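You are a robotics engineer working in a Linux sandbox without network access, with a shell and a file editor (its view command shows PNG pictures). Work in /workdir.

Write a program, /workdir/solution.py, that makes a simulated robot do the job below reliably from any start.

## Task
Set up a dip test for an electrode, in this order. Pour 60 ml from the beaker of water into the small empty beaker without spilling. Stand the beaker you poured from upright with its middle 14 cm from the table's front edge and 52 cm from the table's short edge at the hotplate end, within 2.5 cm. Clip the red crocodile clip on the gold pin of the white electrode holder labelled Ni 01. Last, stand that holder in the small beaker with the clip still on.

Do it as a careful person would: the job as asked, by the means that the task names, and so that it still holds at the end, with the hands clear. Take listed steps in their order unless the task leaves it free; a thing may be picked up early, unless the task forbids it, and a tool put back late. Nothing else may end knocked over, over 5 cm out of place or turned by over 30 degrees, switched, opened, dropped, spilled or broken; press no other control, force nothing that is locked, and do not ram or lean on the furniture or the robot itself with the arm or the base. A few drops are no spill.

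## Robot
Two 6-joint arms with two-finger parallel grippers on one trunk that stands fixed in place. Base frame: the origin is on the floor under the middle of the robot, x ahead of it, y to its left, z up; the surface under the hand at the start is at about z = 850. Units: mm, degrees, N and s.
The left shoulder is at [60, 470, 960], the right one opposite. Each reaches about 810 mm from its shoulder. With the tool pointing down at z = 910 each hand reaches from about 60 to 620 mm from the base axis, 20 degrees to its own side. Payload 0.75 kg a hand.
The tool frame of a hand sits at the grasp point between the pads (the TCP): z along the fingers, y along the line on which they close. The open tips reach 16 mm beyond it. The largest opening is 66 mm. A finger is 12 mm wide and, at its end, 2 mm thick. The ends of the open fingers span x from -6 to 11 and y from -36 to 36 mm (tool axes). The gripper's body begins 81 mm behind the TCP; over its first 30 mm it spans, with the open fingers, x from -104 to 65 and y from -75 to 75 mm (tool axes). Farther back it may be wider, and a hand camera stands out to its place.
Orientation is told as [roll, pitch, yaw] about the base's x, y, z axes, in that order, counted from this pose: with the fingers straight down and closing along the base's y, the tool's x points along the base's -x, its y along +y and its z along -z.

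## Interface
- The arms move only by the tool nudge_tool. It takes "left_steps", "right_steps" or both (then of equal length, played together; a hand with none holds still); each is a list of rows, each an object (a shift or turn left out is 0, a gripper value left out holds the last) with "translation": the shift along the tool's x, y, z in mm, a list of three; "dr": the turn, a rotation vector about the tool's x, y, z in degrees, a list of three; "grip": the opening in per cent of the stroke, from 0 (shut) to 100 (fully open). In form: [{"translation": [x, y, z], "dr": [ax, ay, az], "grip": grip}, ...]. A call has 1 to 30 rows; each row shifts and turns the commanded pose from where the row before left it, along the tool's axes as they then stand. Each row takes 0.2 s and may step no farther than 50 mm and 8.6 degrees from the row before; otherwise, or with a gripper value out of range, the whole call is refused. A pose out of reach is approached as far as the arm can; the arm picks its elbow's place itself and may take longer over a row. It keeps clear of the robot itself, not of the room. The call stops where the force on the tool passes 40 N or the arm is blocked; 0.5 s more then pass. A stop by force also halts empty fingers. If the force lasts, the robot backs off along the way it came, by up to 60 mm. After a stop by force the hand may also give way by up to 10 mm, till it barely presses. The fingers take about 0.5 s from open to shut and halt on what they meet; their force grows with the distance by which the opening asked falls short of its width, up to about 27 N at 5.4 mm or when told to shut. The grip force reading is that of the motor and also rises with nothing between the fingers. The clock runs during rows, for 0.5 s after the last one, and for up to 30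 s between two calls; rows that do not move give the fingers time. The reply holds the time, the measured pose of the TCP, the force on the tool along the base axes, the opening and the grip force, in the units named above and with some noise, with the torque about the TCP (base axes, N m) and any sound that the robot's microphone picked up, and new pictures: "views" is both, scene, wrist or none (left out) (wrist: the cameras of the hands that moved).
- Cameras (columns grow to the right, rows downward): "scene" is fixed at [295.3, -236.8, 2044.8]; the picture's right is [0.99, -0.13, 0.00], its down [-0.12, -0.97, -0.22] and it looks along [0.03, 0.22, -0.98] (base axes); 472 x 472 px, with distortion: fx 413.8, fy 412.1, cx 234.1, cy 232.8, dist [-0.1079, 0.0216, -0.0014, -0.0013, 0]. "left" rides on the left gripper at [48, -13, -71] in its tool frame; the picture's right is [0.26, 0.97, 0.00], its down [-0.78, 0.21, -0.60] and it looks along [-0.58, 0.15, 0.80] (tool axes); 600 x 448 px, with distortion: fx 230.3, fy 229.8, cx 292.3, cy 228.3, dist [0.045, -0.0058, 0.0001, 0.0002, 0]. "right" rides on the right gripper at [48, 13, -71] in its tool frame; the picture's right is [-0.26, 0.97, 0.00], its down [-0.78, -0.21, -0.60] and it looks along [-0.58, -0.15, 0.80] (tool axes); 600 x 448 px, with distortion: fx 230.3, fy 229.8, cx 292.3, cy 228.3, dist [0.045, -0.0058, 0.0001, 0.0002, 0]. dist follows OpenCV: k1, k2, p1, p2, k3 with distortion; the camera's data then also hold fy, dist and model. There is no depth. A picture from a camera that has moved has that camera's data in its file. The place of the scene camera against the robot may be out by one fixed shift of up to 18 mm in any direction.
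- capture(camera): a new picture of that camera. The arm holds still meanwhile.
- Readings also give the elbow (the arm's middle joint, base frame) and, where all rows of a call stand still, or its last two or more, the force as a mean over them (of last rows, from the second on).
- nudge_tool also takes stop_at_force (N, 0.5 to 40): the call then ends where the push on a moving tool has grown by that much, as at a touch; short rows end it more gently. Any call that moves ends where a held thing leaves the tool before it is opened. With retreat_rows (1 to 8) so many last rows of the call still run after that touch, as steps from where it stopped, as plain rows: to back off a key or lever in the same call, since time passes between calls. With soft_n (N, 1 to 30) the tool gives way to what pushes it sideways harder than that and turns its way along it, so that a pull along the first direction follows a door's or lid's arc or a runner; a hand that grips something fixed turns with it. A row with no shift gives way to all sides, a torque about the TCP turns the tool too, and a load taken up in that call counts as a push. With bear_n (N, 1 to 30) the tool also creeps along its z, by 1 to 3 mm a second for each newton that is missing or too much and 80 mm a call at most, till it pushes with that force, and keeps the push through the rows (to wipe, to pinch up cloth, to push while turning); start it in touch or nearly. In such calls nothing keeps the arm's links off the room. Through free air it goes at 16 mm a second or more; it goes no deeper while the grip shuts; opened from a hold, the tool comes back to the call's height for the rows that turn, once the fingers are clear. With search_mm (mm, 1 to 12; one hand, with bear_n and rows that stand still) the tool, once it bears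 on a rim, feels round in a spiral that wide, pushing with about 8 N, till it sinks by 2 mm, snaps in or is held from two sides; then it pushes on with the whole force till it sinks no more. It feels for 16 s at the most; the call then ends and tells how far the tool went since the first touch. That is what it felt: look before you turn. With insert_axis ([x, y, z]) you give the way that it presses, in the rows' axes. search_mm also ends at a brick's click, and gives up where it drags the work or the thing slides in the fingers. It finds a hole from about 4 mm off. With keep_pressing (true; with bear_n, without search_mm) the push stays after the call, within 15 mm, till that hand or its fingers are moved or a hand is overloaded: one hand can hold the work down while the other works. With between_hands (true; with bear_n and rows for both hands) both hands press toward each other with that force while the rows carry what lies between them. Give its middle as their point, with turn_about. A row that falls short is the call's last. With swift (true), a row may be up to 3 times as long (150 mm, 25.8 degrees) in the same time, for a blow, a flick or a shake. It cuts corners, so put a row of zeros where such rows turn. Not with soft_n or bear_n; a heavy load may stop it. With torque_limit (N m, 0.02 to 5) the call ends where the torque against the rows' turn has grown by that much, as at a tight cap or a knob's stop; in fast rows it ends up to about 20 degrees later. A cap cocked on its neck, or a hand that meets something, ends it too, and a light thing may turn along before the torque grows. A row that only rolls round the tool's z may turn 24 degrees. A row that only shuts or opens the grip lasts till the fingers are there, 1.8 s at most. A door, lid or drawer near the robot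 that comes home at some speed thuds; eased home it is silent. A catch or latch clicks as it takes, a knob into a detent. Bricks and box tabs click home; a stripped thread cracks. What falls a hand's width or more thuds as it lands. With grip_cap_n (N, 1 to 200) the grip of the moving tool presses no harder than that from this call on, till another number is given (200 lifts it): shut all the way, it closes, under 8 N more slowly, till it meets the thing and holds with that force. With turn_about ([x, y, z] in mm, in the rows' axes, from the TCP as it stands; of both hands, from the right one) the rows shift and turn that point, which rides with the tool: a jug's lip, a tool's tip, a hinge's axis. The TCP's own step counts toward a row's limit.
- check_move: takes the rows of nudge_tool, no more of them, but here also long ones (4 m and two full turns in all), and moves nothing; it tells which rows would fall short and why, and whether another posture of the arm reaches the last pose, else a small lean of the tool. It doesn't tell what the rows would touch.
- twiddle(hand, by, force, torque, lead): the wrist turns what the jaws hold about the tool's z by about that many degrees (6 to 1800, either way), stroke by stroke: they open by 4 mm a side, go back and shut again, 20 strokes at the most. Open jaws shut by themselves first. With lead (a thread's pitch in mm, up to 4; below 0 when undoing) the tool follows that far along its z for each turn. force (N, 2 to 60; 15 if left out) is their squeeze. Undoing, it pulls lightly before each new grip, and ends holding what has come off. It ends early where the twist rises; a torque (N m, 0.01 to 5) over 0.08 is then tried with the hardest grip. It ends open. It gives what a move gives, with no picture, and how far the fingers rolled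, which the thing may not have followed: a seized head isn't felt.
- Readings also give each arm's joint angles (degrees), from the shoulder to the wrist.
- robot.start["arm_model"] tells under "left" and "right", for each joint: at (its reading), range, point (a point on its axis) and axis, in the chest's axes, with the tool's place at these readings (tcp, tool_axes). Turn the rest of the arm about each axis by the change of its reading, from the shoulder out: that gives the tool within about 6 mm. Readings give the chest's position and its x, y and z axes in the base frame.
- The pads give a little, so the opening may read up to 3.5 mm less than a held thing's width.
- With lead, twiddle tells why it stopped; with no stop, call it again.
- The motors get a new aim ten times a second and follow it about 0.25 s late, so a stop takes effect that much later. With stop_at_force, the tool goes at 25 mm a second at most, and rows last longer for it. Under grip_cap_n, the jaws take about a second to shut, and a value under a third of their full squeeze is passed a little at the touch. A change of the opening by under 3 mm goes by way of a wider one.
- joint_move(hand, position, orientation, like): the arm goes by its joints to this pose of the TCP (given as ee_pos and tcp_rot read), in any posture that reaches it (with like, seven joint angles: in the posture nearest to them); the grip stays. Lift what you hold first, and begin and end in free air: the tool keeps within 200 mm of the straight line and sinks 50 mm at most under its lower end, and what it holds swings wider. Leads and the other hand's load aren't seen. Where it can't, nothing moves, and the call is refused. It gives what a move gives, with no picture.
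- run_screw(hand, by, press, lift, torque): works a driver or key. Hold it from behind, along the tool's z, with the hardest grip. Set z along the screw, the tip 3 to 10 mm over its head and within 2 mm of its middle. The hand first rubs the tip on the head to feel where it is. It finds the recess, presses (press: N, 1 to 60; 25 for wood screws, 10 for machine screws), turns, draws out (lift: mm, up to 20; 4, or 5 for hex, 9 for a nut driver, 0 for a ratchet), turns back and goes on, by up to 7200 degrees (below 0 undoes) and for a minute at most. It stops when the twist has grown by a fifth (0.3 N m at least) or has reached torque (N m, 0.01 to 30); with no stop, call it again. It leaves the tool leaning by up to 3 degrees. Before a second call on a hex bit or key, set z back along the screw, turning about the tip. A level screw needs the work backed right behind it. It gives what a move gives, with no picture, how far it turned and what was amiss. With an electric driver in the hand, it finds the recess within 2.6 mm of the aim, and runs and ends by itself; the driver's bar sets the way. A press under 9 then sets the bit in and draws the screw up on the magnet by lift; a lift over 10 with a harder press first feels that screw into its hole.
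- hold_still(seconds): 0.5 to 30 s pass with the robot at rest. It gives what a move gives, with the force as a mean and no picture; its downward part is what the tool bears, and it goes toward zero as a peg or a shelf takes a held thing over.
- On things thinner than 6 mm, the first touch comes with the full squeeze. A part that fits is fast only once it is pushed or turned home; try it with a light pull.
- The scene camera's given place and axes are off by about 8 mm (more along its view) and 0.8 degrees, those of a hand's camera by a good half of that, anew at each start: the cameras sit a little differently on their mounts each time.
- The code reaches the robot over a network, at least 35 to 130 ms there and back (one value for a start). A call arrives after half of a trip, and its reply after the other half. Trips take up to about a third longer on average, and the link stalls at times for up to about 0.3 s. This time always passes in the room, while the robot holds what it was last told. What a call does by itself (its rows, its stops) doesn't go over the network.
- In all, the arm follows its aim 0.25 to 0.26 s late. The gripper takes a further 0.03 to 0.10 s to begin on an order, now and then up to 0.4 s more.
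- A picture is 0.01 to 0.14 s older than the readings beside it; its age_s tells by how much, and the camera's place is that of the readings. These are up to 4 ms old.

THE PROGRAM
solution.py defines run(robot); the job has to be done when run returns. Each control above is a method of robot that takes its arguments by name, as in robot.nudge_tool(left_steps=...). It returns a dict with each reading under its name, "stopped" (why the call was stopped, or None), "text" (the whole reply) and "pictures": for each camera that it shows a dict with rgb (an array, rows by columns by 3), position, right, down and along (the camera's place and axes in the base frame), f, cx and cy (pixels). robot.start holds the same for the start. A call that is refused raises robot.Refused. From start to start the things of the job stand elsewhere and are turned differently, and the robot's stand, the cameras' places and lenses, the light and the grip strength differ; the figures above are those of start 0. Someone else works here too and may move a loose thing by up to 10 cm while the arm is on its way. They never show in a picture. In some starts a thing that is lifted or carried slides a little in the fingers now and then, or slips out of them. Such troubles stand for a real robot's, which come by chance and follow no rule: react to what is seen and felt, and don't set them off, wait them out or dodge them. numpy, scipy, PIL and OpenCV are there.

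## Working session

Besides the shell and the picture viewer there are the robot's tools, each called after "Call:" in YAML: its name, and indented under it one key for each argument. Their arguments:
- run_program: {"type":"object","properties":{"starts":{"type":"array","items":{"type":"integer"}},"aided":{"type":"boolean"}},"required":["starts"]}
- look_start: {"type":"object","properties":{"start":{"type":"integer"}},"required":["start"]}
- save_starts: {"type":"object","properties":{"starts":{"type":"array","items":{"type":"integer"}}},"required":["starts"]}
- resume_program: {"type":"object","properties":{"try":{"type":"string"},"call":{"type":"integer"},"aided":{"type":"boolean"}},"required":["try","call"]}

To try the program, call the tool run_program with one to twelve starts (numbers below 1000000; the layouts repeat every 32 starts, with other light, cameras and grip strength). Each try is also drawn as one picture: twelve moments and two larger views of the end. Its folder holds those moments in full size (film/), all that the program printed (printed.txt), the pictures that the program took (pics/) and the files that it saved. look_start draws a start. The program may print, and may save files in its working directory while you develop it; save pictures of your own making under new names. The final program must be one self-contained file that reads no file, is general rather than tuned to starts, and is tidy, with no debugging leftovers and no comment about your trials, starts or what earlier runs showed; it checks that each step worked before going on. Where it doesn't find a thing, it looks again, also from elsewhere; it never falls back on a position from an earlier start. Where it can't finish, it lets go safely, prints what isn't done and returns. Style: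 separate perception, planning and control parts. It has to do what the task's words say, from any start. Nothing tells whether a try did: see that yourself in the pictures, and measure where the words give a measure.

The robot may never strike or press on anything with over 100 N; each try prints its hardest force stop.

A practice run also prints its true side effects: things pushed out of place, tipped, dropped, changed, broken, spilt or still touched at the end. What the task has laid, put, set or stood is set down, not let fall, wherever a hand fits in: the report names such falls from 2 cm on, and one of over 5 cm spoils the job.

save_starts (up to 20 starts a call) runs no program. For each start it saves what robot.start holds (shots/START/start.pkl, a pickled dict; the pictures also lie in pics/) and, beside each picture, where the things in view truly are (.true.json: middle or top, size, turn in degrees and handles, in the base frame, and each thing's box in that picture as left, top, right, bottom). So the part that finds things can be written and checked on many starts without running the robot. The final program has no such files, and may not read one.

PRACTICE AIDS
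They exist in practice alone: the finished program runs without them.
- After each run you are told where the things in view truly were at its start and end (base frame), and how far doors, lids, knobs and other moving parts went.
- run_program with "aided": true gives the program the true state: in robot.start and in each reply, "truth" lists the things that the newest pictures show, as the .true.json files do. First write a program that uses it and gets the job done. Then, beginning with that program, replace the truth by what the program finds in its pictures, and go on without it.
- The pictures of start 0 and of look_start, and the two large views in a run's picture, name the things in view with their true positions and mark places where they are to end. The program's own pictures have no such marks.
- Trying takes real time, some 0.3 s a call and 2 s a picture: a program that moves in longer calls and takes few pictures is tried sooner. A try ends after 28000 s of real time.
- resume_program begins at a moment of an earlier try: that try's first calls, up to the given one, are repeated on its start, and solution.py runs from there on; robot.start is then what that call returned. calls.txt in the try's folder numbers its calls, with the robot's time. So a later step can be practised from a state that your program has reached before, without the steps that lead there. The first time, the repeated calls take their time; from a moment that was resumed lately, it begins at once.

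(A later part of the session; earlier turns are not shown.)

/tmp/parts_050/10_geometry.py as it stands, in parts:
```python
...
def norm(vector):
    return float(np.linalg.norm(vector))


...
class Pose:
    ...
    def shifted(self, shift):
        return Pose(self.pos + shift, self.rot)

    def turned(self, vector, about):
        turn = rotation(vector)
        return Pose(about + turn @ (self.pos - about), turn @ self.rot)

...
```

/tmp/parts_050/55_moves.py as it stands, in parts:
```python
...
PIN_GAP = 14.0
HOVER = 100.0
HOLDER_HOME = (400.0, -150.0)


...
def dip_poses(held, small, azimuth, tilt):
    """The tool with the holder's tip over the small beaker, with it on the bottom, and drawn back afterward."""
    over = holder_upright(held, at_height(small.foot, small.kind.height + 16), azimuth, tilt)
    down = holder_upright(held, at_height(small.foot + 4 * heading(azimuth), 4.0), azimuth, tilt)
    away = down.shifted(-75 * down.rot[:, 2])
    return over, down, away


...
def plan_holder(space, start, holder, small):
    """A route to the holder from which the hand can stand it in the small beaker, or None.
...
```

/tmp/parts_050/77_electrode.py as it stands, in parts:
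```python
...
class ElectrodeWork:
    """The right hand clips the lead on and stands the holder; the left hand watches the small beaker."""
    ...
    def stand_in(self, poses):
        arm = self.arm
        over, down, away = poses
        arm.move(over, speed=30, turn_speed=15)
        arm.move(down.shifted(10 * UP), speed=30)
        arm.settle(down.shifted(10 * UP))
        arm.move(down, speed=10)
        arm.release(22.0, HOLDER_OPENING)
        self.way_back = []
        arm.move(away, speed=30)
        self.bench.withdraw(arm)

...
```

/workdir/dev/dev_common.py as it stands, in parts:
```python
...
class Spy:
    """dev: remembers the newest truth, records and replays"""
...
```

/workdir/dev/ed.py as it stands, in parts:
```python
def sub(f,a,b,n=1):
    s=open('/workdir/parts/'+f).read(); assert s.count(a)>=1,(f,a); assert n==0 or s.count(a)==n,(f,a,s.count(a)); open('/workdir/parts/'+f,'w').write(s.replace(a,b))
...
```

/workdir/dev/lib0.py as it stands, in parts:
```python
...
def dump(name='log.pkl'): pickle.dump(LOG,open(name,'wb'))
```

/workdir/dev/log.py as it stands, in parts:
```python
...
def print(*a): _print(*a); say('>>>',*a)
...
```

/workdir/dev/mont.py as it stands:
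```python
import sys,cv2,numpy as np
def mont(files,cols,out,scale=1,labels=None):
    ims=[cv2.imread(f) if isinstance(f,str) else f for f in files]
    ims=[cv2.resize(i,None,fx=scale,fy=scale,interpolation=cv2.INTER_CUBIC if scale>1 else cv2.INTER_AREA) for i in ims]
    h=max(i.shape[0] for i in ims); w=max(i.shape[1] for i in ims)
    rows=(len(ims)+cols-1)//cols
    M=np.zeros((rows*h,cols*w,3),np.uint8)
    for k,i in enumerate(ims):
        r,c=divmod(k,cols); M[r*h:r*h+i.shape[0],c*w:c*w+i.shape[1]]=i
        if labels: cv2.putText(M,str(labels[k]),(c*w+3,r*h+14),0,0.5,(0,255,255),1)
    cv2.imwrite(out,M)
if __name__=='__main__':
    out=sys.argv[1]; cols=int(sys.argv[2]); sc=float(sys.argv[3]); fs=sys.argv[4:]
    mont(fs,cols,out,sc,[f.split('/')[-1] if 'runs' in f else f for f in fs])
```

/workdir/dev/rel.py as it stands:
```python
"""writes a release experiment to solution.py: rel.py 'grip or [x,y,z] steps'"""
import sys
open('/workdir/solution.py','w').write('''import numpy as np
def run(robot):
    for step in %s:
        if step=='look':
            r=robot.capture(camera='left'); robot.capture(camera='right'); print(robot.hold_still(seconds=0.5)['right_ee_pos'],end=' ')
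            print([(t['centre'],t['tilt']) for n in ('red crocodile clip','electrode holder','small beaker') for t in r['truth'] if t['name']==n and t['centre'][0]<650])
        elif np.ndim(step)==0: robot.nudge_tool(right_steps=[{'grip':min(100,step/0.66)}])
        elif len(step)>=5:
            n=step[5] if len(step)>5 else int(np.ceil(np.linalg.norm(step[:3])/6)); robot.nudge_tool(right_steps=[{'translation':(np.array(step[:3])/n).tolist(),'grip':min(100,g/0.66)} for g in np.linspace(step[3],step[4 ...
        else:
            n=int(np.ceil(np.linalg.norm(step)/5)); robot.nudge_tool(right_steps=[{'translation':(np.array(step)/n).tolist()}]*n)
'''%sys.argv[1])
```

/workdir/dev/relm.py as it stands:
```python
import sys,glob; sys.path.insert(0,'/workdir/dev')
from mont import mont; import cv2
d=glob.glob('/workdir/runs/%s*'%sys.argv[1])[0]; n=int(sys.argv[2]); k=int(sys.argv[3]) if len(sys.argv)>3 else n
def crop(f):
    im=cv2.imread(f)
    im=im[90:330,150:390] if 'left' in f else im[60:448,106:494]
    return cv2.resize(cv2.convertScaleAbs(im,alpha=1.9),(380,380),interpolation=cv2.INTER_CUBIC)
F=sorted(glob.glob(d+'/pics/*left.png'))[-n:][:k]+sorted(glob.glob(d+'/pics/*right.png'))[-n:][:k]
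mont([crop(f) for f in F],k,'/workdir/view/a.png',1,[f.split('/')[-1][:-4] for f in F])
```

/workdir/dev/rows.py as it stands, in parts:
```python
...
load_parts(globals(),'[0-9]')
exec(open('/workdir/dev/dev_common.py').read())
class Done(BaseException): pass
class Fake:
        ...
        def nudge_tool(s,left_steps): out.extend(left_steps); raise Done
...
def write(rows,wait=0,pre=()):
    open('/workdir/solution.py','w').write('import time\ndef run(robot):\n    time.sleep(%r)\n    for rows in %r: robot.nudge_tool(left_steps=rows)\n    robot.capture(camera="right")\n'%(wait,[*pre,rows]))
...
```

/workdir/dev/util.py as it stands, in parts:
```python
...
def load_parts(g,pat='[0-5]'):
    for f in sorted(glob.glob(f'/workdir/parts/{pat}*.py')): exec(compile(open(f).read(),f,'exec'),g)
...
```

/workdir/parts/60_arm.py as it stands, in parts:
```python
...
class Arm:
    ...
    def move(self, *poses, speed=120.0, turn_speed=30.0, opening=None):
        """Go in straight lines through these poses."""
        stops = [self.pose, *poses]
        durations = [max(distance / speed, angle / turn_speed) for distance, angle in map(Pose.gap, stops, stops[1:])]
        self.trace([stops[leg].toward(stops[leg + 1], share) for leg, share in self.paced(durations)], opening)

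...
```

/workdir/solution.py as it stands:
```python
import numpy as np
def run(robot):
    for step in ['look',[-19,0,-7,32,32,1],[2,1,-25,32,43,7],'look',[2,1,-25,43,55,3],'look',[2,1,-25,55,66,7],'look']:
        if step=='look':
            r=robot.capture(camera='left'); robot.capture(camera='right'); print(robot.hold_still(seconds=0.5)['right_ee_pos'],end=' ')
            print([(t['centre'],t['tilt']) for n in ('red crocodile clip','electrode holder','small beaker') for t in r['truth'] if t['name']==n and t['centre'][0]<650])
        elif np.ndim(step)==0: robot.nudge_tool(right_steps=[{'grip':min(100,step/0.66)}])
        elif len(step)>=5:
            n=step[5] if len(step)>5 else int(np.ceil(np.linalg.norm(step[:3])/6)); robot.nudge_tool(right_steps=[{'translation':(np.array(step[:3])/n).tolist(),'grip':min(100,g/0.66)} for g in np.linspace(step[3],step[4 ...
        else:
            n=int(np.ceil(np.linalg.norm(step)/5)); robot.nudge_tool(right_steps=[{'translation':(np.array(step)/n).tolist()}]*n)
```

Call:
resume_program:
  try: "050_start241"
  call: 236
  aided: true

```text
start 241: the program ran to its end; ended at 403 s after 16 calls; force stops 0; side effects: red clip is still touched; red lead is still touched; picture: runs/064_start241/film.png
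truly, at the start (base frame, mm): rinse beaker middle [503.0, 144.0, 892.0], turned 95.0 degrees; small beaker middle [443.0, -34.0, 886.0], turned 17.0 degrees; optical table front edge top [375.0, 30.0, 850.0], turned -90.0 degrees; red crocodile clip middle [521.0, -221.0, 855.0], turned 0.0 degrees; electrode holder middle [441.0, -140.0, 856.0], turned -90.0 degrees
truly, at the end (base frame, mm): rinse beaker middle [386.0, 128.0, 892.0], turned -116.0 degrees; small beaker middle [444.0, -38.0, 886.0], turned 18.0 degrees; optical table front edge top [375.0, 30.0, 850.0], turned -90.0 degrees; red crocodile clip middle [464.0, -121.0, 986.0], turned 158.0 degrees; electrode holder middle [452.0, -69.0, 934.0], turned 140.0 degrees; red lead middle [568.0, -336.0, 870.0]; paper strip middle [698.0, -68.0, 850.0], its own corners [[668.0, 204.0, 850.0], [669.0, -340.0, 850.0], [727.0, -340.0, 850.0], [726.0, 204.0, 850.0]], 100% lying open; webcam middle [739.0, -398.0, 909.0], turned -90.0 degrees; paper strip middle [821.0, -80.0, 850.0], its own corners [[795.0, 192.0, 850.0], [794.0, -352.0, 850.0], [848.0, -352.0, 850.0], [849.0, 192.0, 850.0]], 100% lying open
[423.9, -52.5, 940.2] [([446.0, -82.0, 971.0], 30), ([445.0, -45.0, 907.0], 30), ([443.0, -35.0, 886.0], 0)]
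[421.9, -75.1, 951.1] [([450.0, -82.0, 974.0], 32), ([444.0, -47.0, 909.0], 32), ([443.0, -35.0, 886.0], 0)]
[422.4, -98.7, 958.9] [([459.0, -99.0, 980.0], 40), ([447.0, -56.0, 920.0], 40), ([444.0, -38.0, 886.0], 0)]
[422.9, -123.1, 967.2] [([464.0, -121.0, 986.0], 49), ([452.0, -69.0, 934.0], 49), ([444.0, -38.0, 886.0], 0)]
```

```bash
cd /workdir && python - <<'E'
s=open('dev/rel.py').read()
s=s.replace("        elif np.ndim(step)==0:","        elif isinstance(step,tuple): robot.nudge_tool(right_steps=[{'translation':r[:3],'grip':min(100,r[3]/0.66)} for r in step])\n        elif np.ndim(step)==0:")
open('dev/rel.py','w').write(s)
E
python dev/rel.py "[([-18,0,-20,32],[1,1,-20,32],[2,1,-25,32],[1,1,-17,32]),'look']"
```

```text
(no output)
```

Call:
resume_program:
  try: "050_start241"
  call: 236
  aided: true

```text
start 241: the program ran to its end; ended at 394 s after 4 calls; force stops 0; side effects: red lead is still touched; red clip does not stay where it was left; picture: runs/065_start241/film.png
truly, at the start (base frame, mm): rinse beaker middle [503.0, 144.0, 892.0], turned 95.0 degrees; small beaker middle [443.0, -34.0, 886.0], turned 17.0 degrees; optical table front edge top [375.0, 30.0, 850.0], turned -90.0 degrees; red crocodile clip middle [521.0, -221.0, 855.0], turned 0.0 degrees; electrode holder middle [441.0, -140.0, 856.0], turned -90.0 degrees
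truly, at the end (base frame, mm): rinse beaker middle [386.0, 128.0, 892.0], turned -116.0 degrees; small beaker middle [443.0, -35.0, 886.0], turned 17.0 degrees; optical table front edge top [375.0, 30.0, 850.0], turned -90.0 degrees; red crocodile clip middle [449.0, -121.0, 988.0], turned 173.0 degrees; electrode holder middle [446.0, -68.0, 936.0], turned 161.0 degrees; red lead middle [566.0, -335.0, 871.0]; paper strip middle [698.0, -68.0, 850.0], its own corners [[668.0, 204.0, 850.0], [669.0, -340.0, 850.0], [727.0, -340.0, 850.0], [726.0, 204.0, 850.0]], 100% lying open; webcam middle [739.0, -398.0, 909.0], turned -90.0 degrees; paper strip middle [821.0, -80.0, 850.0], its own corners [[795.0, 192.0, 850.0], [794.0, -352.0, 850.0], [848.0, -352.0, 850.0], [849.0, 192.0, 850.0]], 100% lying open
[422.3, -122.9, 968.4] [([449.0, -120.0, 988.0], 46), ([446.0, -68.0, 936.0], 46), ([443.0, -35.0, 886.0], 0)]
```

```bash
cd /workdir && python - <<'E'
import sys,glob,pickle; sys.path.insert(0,'/workdir/dev')
from mont import mont; import cv2
F=[]
for s,n in ((241,233),(242,239),(243,190),(238,185)):
    rec=pickle.load(open(f'runs/058_start{s}/rec.pkl','rb'))
    im=cv2.imdecode(rec[n][1]['pictures']['left']['rgb'],1)[:,:,::-1]
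    print(s,rec[n-1][1]['right_ee_pos'],rec[n-1][1]['right_tcp_rot'])
    F.append(cv2.resize(cv2.convertScaleAbs(im[110:330,170:390],alpha=1.7),(480,480),interpolation=cv2.INTER_CUBIC))
mont(F,4,'/workdir/view/a.png',1,['241','242','243','238'])
E
```

```text
241 [425.8, -55.2, 940.3] [-6.7, -69.0, 97.8]
242 [325.7, 19.6, 944.1] [2.1, -69.2, 83.1]
243 [404.5, -5.3, 940.2] [-2.1, -68.5, 88.5]
238 [397.7, 29.2, 957.5] [14.6, -72.2, 66.1]
```

View /workdir/view/a.png

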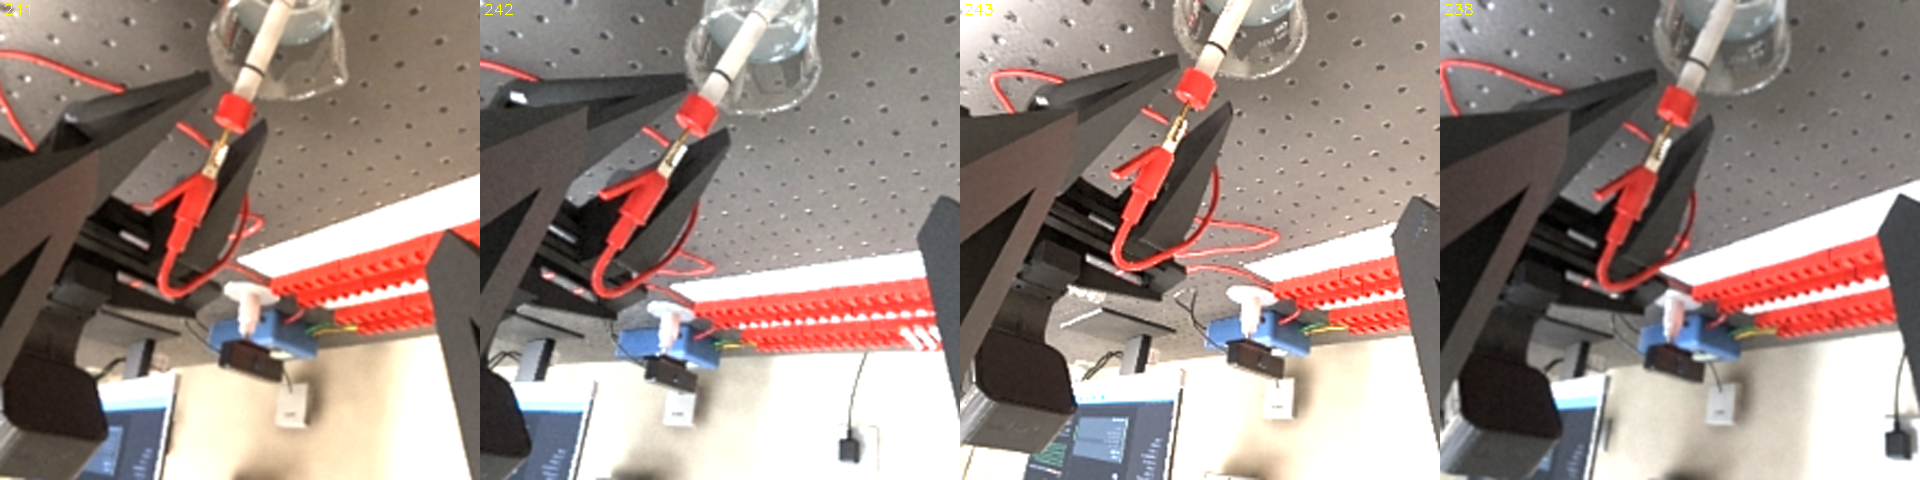

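```bash
cd /workdir && python - <<'E'
s=open('dev/rel.py').read()
s=s.replace("[{'translation':r[:3],'grip':min(100,r[3]/0.66)} for r in step]","[{'translation':r[:3],'grip':min(100,r[3]/0.66),'dr':r[4:] or [0,0,0]} for r in step]")
open('dev/rel.py','w').write(s)
E
python dev/rel.py "[[-19,0,-7,32,32,1],([0,0,0,32,4.65,0,1.8],)*5,'look',[2,1,-25,32,32,7],'look',[2,1,-25,32,32,3],'look',[2,1,-25,32,32,7],'look']"
```

```text
(no output)
```

Call:
resume_program:
  try: "050_start241"
  call: 236
  aided: true

```text
start 241: the program ran to its end; ended at 404 s after 17 calls; force stops 0; side effects: none; picture: runs/066_start241/film.png
truly, at the start (base frame, mm): rinse beaker middle [503.0, 144.0, 892.0], turned 95.0 degrees; small beaker middle [443.0, -34.0, 886.0], turned 17.0 degrees; optical table front edge top [375.0, 30.0, 850.0], turned -90.0 degrees; red crocodile clip middle [521.0, -221.0, 855.0], turned 0.0 degrees; electrode holder middle [441.0, -140.0, 856.0], turned -90.0 degrees
truly, at the end (base frame, mm): rinse beaker middle [386.0, 128.0, 892.0], turned -116.0 degrees; small beaker middle [443.0, -35.0, 886.0], turned 17.0 degrees; red crocodile clip middle [441.0, -82.0, 971.0], turned 173.0 degrees; electrode holder middle [443.0, -46.0, 907.0], turned 160.0 degrees; red lead middle [567.0, -323.0, 865.0]; paper strip middle [698.0, -68.0, 850.0], its own corners [[668.0, 204.0, 850.0], [669.0, -340.0, 850.0], [727.0, -340.0, 850.0], [726.0, 204.0, 850.0]], 100% lying open; webcam middle [739.0, -398.0, 909.0], turned -90.0 degrees; paper strip middle [821.0, -80.0, 850.0], its own corners [[795.0, 192.0, 850.0], [794.0, -352.0, 850.0], [848.0, -352.0, 850.0], [849.0, 192.0, 850.0]], 100% lying open
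[424.4, -52.4, 944.5] [([442.0, -82.0, 971.0], 30), ([443.0, -46.0, 907.0], 30), ([443.0, -35.0, 886.0], 0)]
[412.3, -72.6, 952.4] [([441.0, -82.0, 971.0], 30), ([443.0, -46.0, 907.0], 30), ([443.0, -35.0, 886.0], 0)]
[402.0, -94.9, 960.3] [([441.0, -82.0, 971.0], 30), ([443.0, -46.0, 907.0], 30), ([443.0, -35.0, 886.0], 0)]
[392.1, -116.9, 968.7] [([441.0, -82.0, 971.0], 30), ([443.0, -46.0, 907.0], 30), ([443.0, -35.0, 886.0], 0)]
```

```bash
cd /workdir && python dev/relm.py 066 4
```

```text
(no output)
```

View /workdir/view/a.png

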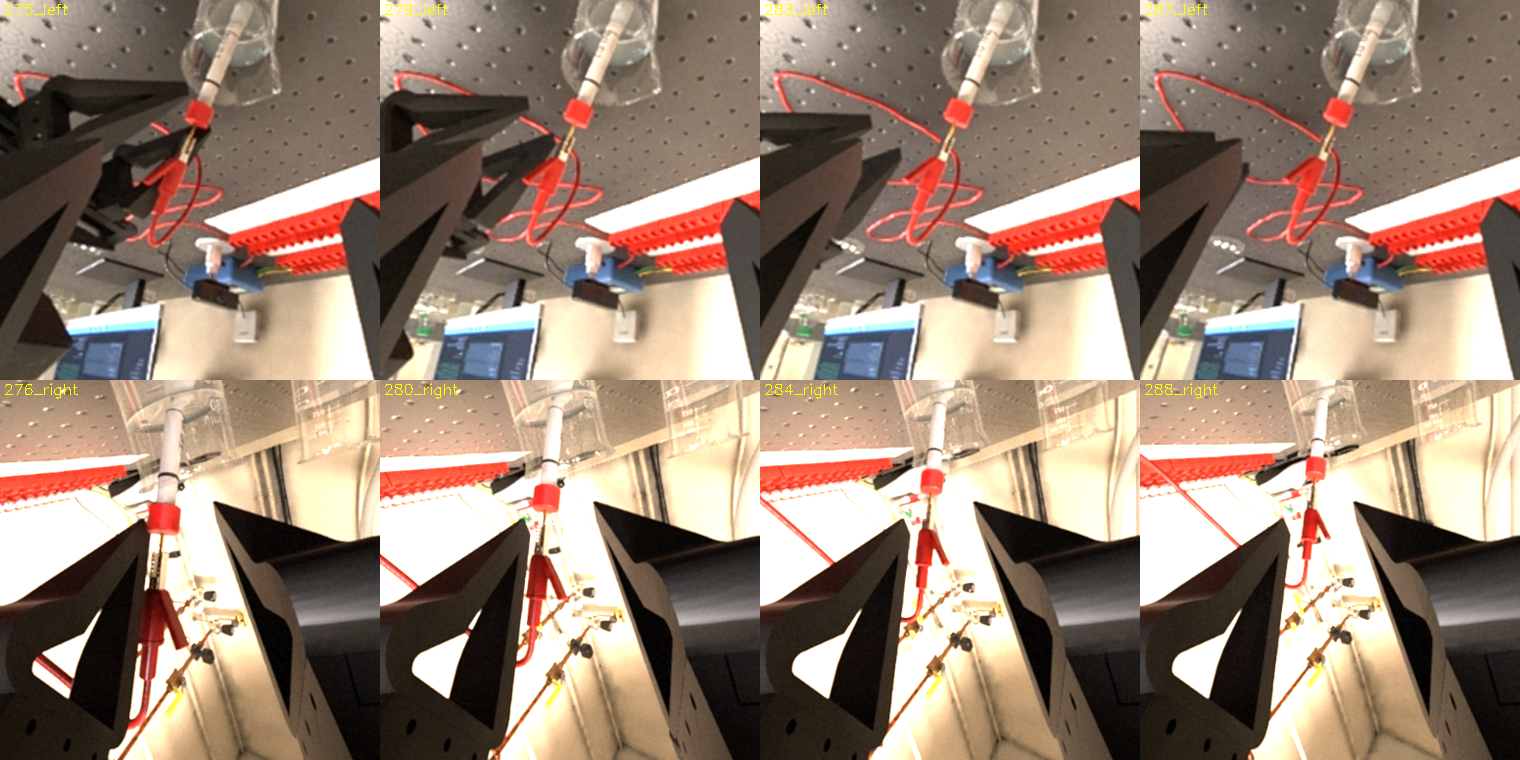

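```bash
cd /workdir && python - <<'E'
import sys,glob,pickle; sys.path.insert(0,'/workdir/dev')
from mont import mont; import cv2
F=[];N=[]
for d in sorted(glob.glob('runs/046*')+glob.glob('runs/050*')+glob.glob('runs/035*')):
    f=sorted(glob.glob(d+'/pics/*left.png'))[-2]
    im=cv2.imread(f); g=min(3,120/im.mean())
    F.append(cv2.resize(cv2.convertScaleAbs(im[128:448,130:450],alpha=g),(220,220),interpolation=cv2.INTER_AREA)); N.append(d[-3:])
mont(F,9,'/workdir/view/a.png',1,N)
E
```

```text
(no output)
```

View /workdir/view/a.png

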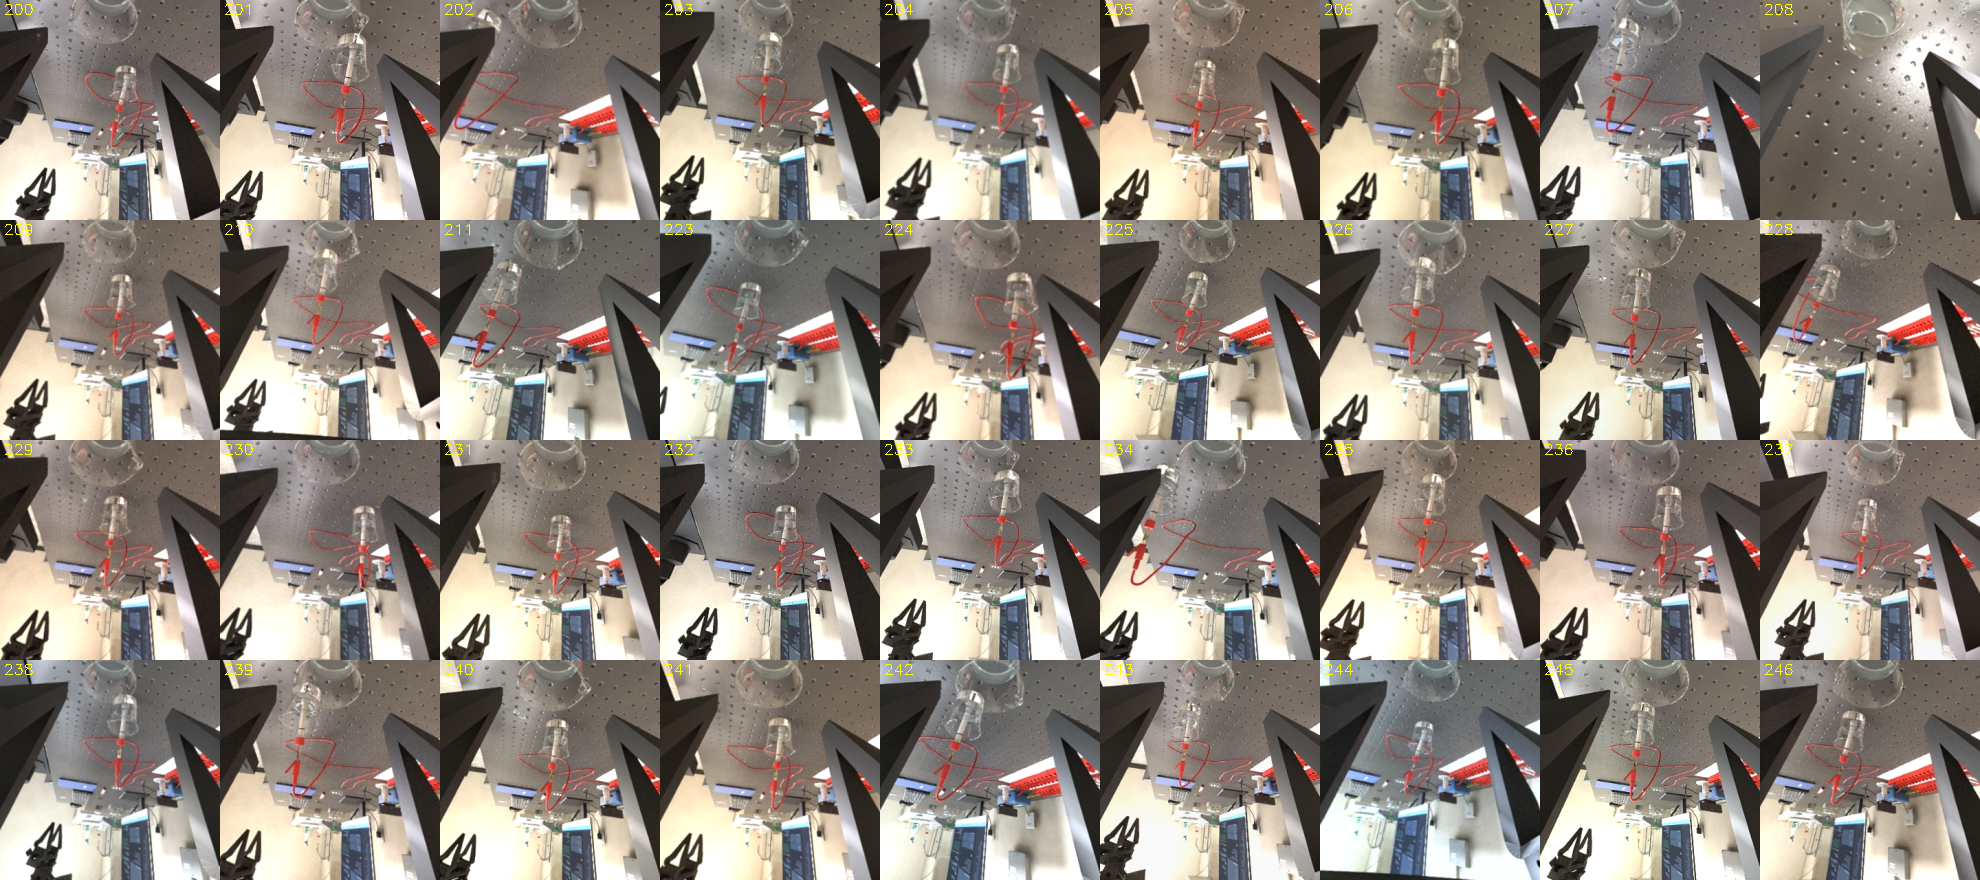

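```bash
cd /workdir && cp /tmp/parts_050/60_arm.py parts/60_arm.py && diff -r parts /tmp/parts_050; grep -n "dip_poses" parts/*.py; sed -n 1,200p parts/50_plan.py; grep -n "def turned" -A6 parts/10_geometry.py
```

```text
parts/55_moves.py:313:def dip_poses(held, small, azimuth, tilt):
parts/55_moves.py:329:    options = [(space.strain(*dip_poses(held, small, azimuth, tilt)) + abs(azimuth - 85) / 40 + abs(tilt - 16) / 6, azimuth, tilt)
parts/55_moves.py:333:        poses = dip_poses(held, small, azimuth, tilt)
parts/55_moves.py:351:                stops += [nearest(space.calibration.postures(pose), stops[-1]) for pose in dip_poses(held, small, *dip[1:])]
parts/77_electrode.py:159:        return dip_poses(held, small, azimuth, tilt)


# ================================================================= planning

STRAIGHT_WRIST = 6.0


def hand_points(opening):
    """Points on the outside of the gripper, in the tool frame."""
    points = []
    for back in np.linspace(0, 97, 17):
        xs = np.linspace(-1.5 - 0.36 * back, 9.5 + 0.22 * back + 0.15 * max(back - 35, 0), 6)
        for y in (opening / 2 + 0.09 * back, opening / 2 + 2 + 0.46 * back):
            points += [[x, side * y, 16 - back] for x in xs for side in (1, -1)]
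    for z in (-81, -111):
        points += [[x, y, z] for x in np.linspace(-104, 65, 9) for y in np.linspace(-75, 75, 9)]
    points += [[x, y, -66] for x in (38, 60) for y in (-25, 0, 25)]
    points += [[*(50 * heading(angle))[:2], z] for angle in range(0, 360, 45) for z in (-140, -175, -210)]
    return np.array(points, float)


def arm_points(calibration, q, hand):
    """Points on the outside of a forearm and of its hand at these joint readings."""
    _, joints, axes = calibration.chain.links(q)
    across = np.array([axes[2], np.cross(axes[2], axes[3])])
    girth = 48 * np.array([heading(angle)[:2] for angle in range(0, 360, 60)]) @ across
    forearm = np.linspace(joints[2], joints[3], 9)[:, None] + girth + calibration.values[12:]
    return np.vstack([calibration.tool(q).apply(hand), forearm.reshape(-1, 3)])


def sampled(poses, step=12.0, angle=4.0):
    """Poses at short intervals along the straight lines through the given ones."""
    samples = [poses[0]]
    for start, end in zip(poses, poses[1:]):
        distance, turn = start.gap(end)
        count = max(1, math.ceil(distance / step), math.ceil(turn / angle))
        samples += [start.toward(end, (index + 1) / count) for index in range(count)]
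    return samples


def strain(chain, q):
    """Grows where the wrist or the elbow is nearly straight, or a joint is near its end."""
    return max(0.0, 20 - abs(q[4])) / 10 + max(0.0, 50 - q[2]) / 8 + max(0.0, 10 - chain.room(q)) / 5


@dataclass
class Space:
    """The room in which one arm may move, with what it has to keep clear of."""

    calibration: Calibration
    hand: np.ndarray
    other_arm: cKDTree
    beakers: list
    back: float
    floor: float = 25.0
    gap: float = 20.0
    apart: float = 30.0
    sight: float = 0.95

    def margin(self, q):
        """By how much the arm keeps its distances at these joint readings."""
        points = arm_points(self.calibration, q, self.hand)
        height = points[:, 2] - TABLE_Z
        return min(height.min() - self.floor,
                   np.maximum(self.back - points[:, 0], height - EQUIPMENT_HEIGHT).min(),
                   self.other_arm.query(points, distance_upper_bound=80)[0].min() - self.apart,
                   *[beaker.distance(points) - self.gap for beaker in self.beakers])

    def line(self, poses, q):
        """Postures that take the tool smoothly and freely through the poses from near q, or None."""
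        postures = []
        for pose in sampled(poses):
            q = nearest(self.calibration.postures(pose), q)
            if q is None or abs(q[4]) < STRAIGHT_WRIST or (postures and abs(q - postures[-1]).max() > 20):
                return None
            postures.append(q)
        return postures if all(self.margin(q) >= 0 for q in postures[::-1]) else None

    def strain(self, *poses):
        """The strain of the easiest postures for these poses, added up; infinite out of reach."""
        return sum(min((strain(self.calibration.chain, q) for q in self.calibration.postures(pose)), default=math.inf)
                   for pose in poses)

    def ways_to(self, start, pose):
        """The free routes to each posture for a pose."""
        chain = self.calibration.chain
        goals = sorted(self.calibration.postures(pose), key=lambda q: strain(chain, q) + abs(q - start).max() / 200)
        return filter(None, (self.route(start, q) for q in goals if self.margin(q) >= 0))

    def route(self, start, goal):
        """Postures to swing through on a free way from start to goal, or None."""
        least = min(0.0, self.margin(start) - 1)

        def free(a, b):
            return all(self.margin(q) >= least for q in np.linspace(a, b, 2 + int(abs((b - a) * [2, 2, 2, 1, 1, 1]).max() / 4)))

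        for lift, fold in ((0, 0), (7, 0), (15, 0), (25, 0), (25, 25), (45, 35)):
            way = [start, *[q + [0, -lift, fold, 0, 0, 0] for q in (start, goal) if lift], goal]
            if all(self.calibration.chain.room(q) > 0 for q in way[1:]) and all(map(free, way, way[1:])):
                return way[1:]
        return None

    def hides(self, camera, target):
        """Whether the other arm stands in the cone from the camera to a ball around the target, up to its share `sight`."""
        shares = np.linspace(0.1, self.sight, 12)
        return bool((self.other_arm.query(camera + shares[:, None] * (target - camera))[0] < 10 + 30 * shares).any())

    def viewpoint(self, start, target, distances, slant, side):
        """A route to a posture whose camera sees the target from about this far off the vertical and this side, or None."""
        mount = self.calibration.mount()
        options = []
        for azimuth in range(-180, 180, 15):
            for lean in range(-80, 51, 10):
                rot = tool_rotation(azimuth, lean)
                back = -rot @ rotation([0, -17, 0]) @ UP
                cost = abs(math.degrees(math.acos(back[2])) - slant) / 10
                cost += 0.0 if side is None else abs(wrap(azimuth_of(back) - side)) / 50
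                for rank, distance in enumerate(distances):
                    camera = target + distance * back
                    for q in self.calibration.postures(Pose(camera - rot @ (mount.pos * [1, 0, 1]), rot)):
                        effort = abs(q - start).max() / 120 + strain(self.calibration.chain, q)
                        options.append((cost + 0.7 * rank + effort, camera, q))
        for _, camera, q in sorted(options, key=lambda option: option[0]):
            if self.margin(q) >= 0 and not self.hides(camera, target):
                way = self.route(start, q)
                if way:
                    return way
        return None
72:    def turned(self, vector, about):
73-        turn = rotation(vector)
74-        return Pose(about + turn @ (self.pos - about), turn @ self.rot)
75-
76-    def toward(self, other, share):
77-        turn = rotation_vector(other.rot @ self.rot.T)
78-        return Pose(self.pos + share * (other.pos - self.pos), rotation(share * turn) @ self.rot)
```

```bash
cd /workdir && python - <<'E'
import sys; sys.path.insert(0,'dev')
from ed import sub
sub('55_moves.py','''    """The tool with the holder's tip over the small beaker, with it on the bottom, and drawn back afterward."""
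''','''    """The tool with the holder's tip over the small beaker and on its bottom; then swung aside, and drawn back.

    The lead hangs over one finger, whose root would hook it if the hand went straight back."""
''')
sub('55_moves.py','''    away = down.shifted(-75 * down.rot[:, 2])
    return over, down, away
''','''    aside = down.turned(-SWING * UP, down.pos)
    return over, down, aside, aside.shifted(-75 * aside.rot[:, 2])
''')
sub('55_moves.py','HOVER = 100.0\n','HOVER = 100.0\nSWING = 25.0\n')
sub('77_electrode.py','over, down, away = poses','over, down, aside, away = poses')
sub('77_electrode.py','        arm.move(away, speed=30)\n','        arm.move(aside, away, speed=30, turn_speed=15)\n')
E
cat > dev/t41.py <<'E'
"""offline: replay to the dip and compare what can be planned with and without the swing"""
import sys,os,time; sys.path.insert(0,'/workdir/dev')
from util import *
os.chdir('/tmp')
load_parts(globals(),'[0-9]')
exec(open('/workdir/dev/dev_common.py').read())
class Done(BaseException): pass
class Fake:
    class Refused(Exception): pass
name=sys.argv[1]
f='/tmp/dip_%s.pkl'%name
if not os.path.exists(f):
    REPLAY=(name,10000); rb=Spy(Fake); SWING=0.0
    def stop(w):
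        b=w.bench
        pickle.dump((w.space(),w.arm.q,b.things[HOLDER].pose,b.things[SMALL_BEAKER],b.things[WATER_BEAKER],b.front),open(f,'wb')); raise Done
    ElectrodeWork.dip=stop
    try: run(rb)
    except Done: pass
space,q,holder,small,water,front=pickle.load(open(f,'rb'))
print(small.foot,water.foot,holder.pos,front)
space=replace(space,other_arm=cKDTree([[0,2000,2000]]))
for dx in (-50,-20,20,60,100,150):
    out=[]
    for dy in (-190,-150,-110,-70,0,60,110):
        s=replace(small,foot=water.foot+[dx,dy,0])
        if norm(s.foot-water.foot)<68: out.append(' '*23); continue
        r=[]
        for SWING in (0.0,25.0):
            t=time.time(); p=plan_holder(replace(space,beakers=[water,s]),q,holder,s)
            r.append('  --     ' if p is None else '%2d %3d %2.0fs'%(p[1],p[2],time.time()-t))
        out.append('%10s | %10s'%tuple(r))
    print('%4d'%dx,' || '.join(out),flush=True)
E
for s in 241 238 243; do (python dev/t41.py 058_start$s > /tmp/t41_$s.txt 2>&1 &) ; done; sleep 240; tail -n 12 /tmp/t41_*.txt
```

```text
==> /tmp/t41_238.txt <==
  !! 143 None snap ['heard: snap']
[394.9  85.3 850. ] [343.7 187.7 850. ] [370.8 -77.7 857.5] 203.0
 -50    --      |    --      || 33  85  0s | 33  85  0s || 33  85  0s | 33  85  0s || 33  85  0s | 33  85  0s ||                         || 33  55  0s | 33  55  0s || 33  55  0s |    --     
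 -20    --      |    --      || 33  85  0s | 33  85  0s || 33  85  0s | 33  85  0s || 33  85  0s | 33  85  0s ||                         ||                         ||    --      |    --     
  20    --      |    --      || 33  85  0s | 33  85  0s || 33  85  0s | 33  85  0s || 33  85  0s | 33  85  0s ||                         ||                         ||    --      |    --     
  60 33  85  0s | 33  85  0s || 33  85  0s | 33  85  0s || 33  85  0s | 33  85  0s || 33  85  0s | 33  85  0s ||                         ||    --      |    --      ||    --      |    --     
 100 33  85  0s | 33  85  0s || 33  85  0s | 33  85  0s || 33  85  0s | 33  85  0s || 33  85  0s | 33  85  0s || 33  85  0s | 33 100  1s || 24  85  1s |    --      ||    --      |    --     
 150 33  85  0s | 33  85  0s || 33  85  0s | 33  85  0s || 33  85  0s | 33  85  0s || 33  85  0s | 33  85  0s || 33  70  0s | 33  85  0s || 24  70  0s |    --      ||    --      |    --     

==> /tmp/t41_241.txt <==
  !! 185 None snap ['heard: snap']
[455.9 -20.8 850. ] [396.7 139.2 850. ] [ 422.6 -126.3  857.5] 253.0
 -50    --      |    --      || 33  85  0s | 33  85  0s || 33  85  0s | 33  85  0s || 33  85  0s | 33  85  0s ||                         || 33  55  0s | 33  55  0s || 33  55  0s | 33  55  0s
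 -20    --      |    --      || 33  85  0s | 33  85  0s || 33  85  0s | 33  85  0s || 33  85  0s | 33  85  0s ||                         ||                         || 33  40  0s |    --     
  20    --      |    --      || 33  85  0s | 33  85  0s || 33  85  0s | 33  85  0s || 33  85  0s | 33  85  0s ||                         ||                         ||    --      |    --     
  60 33  85  0s | 33  85  0s || 33  85  0s | 33  85  0s || 33  85  0s | 33  85  0s || 33  85  0s | 33  85  0s ||                         || 24  85  2s |    --      ||    --      |    --     
 100 33  85  0s | 33  85  0s || 33  85  0s | 33  85  0s || 33  85  0s | 33  85  0s || 33  85  0s | 33  85  0s || 33  85  0s | 33  85  0s || 24  85  1s |    --      ||    --      |    --     
 150 33  85  0s | 33  85  0s || 33  85  0s | 33  85  0s || 33  85  0s | 33  85  0s || 33  85  0s | 33  85  0s || 33  70  0s | 24  70  1s ||    --      |    --      ||    --      |    --     

==> /tmp/t41_243.txt <==
  !! 147 None snap ['heard: snap']
[408.9   6.3 850. ] [421.9 162.8 850. ] [ 447.8 -103.6  857.5] 278.0
 -50    --      |    --      || 33  85  0s | 33  85  0s || 33  85  0s | 33  85  0s || 33  85  0s | 33  85  0s ||                         || 33  55  1s | 33  70  0s ||    --      |    --     
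 -20    --      |    --      || 33  85  0s | 33  85  0s || 33  85  0s | 33  85  0s || 33  85  0s | 33  85  0s ||                         ||                         ||    --      |    --     
  20    --      |    --      || 33  85  0s | 33  85  0s || 33  85  0s | 33  85  0s || 33  85  0s | 33  85  0s ||                         ||                         ||    --      |    --     
  60 33  85  0s | 33  85  0s || 33  85  0s | 33  85  0s || 33  85  0s | 33  85  0s || 33  85  0s | 33  85  0s ||                         ||    --      |    --      ||    --      |    --     
 100 33  85  0s | 33  85  0s || 33  85  0s | 33  85  0s || 33  85  0s | 33  85  0s || 33  70  0s | 33  40  0s || 33  70  0s |    --      ||    --      |    --      ||    --      |    --     
 150 33  85  0s | 33  85  0s || 33  70  0s | 33  85  0s || 33  70  0s | 33  40  0s || 33  40  0s | 33  40  0s ||    --      |    --      ||    --      |    --      ||    --      |    --     
```

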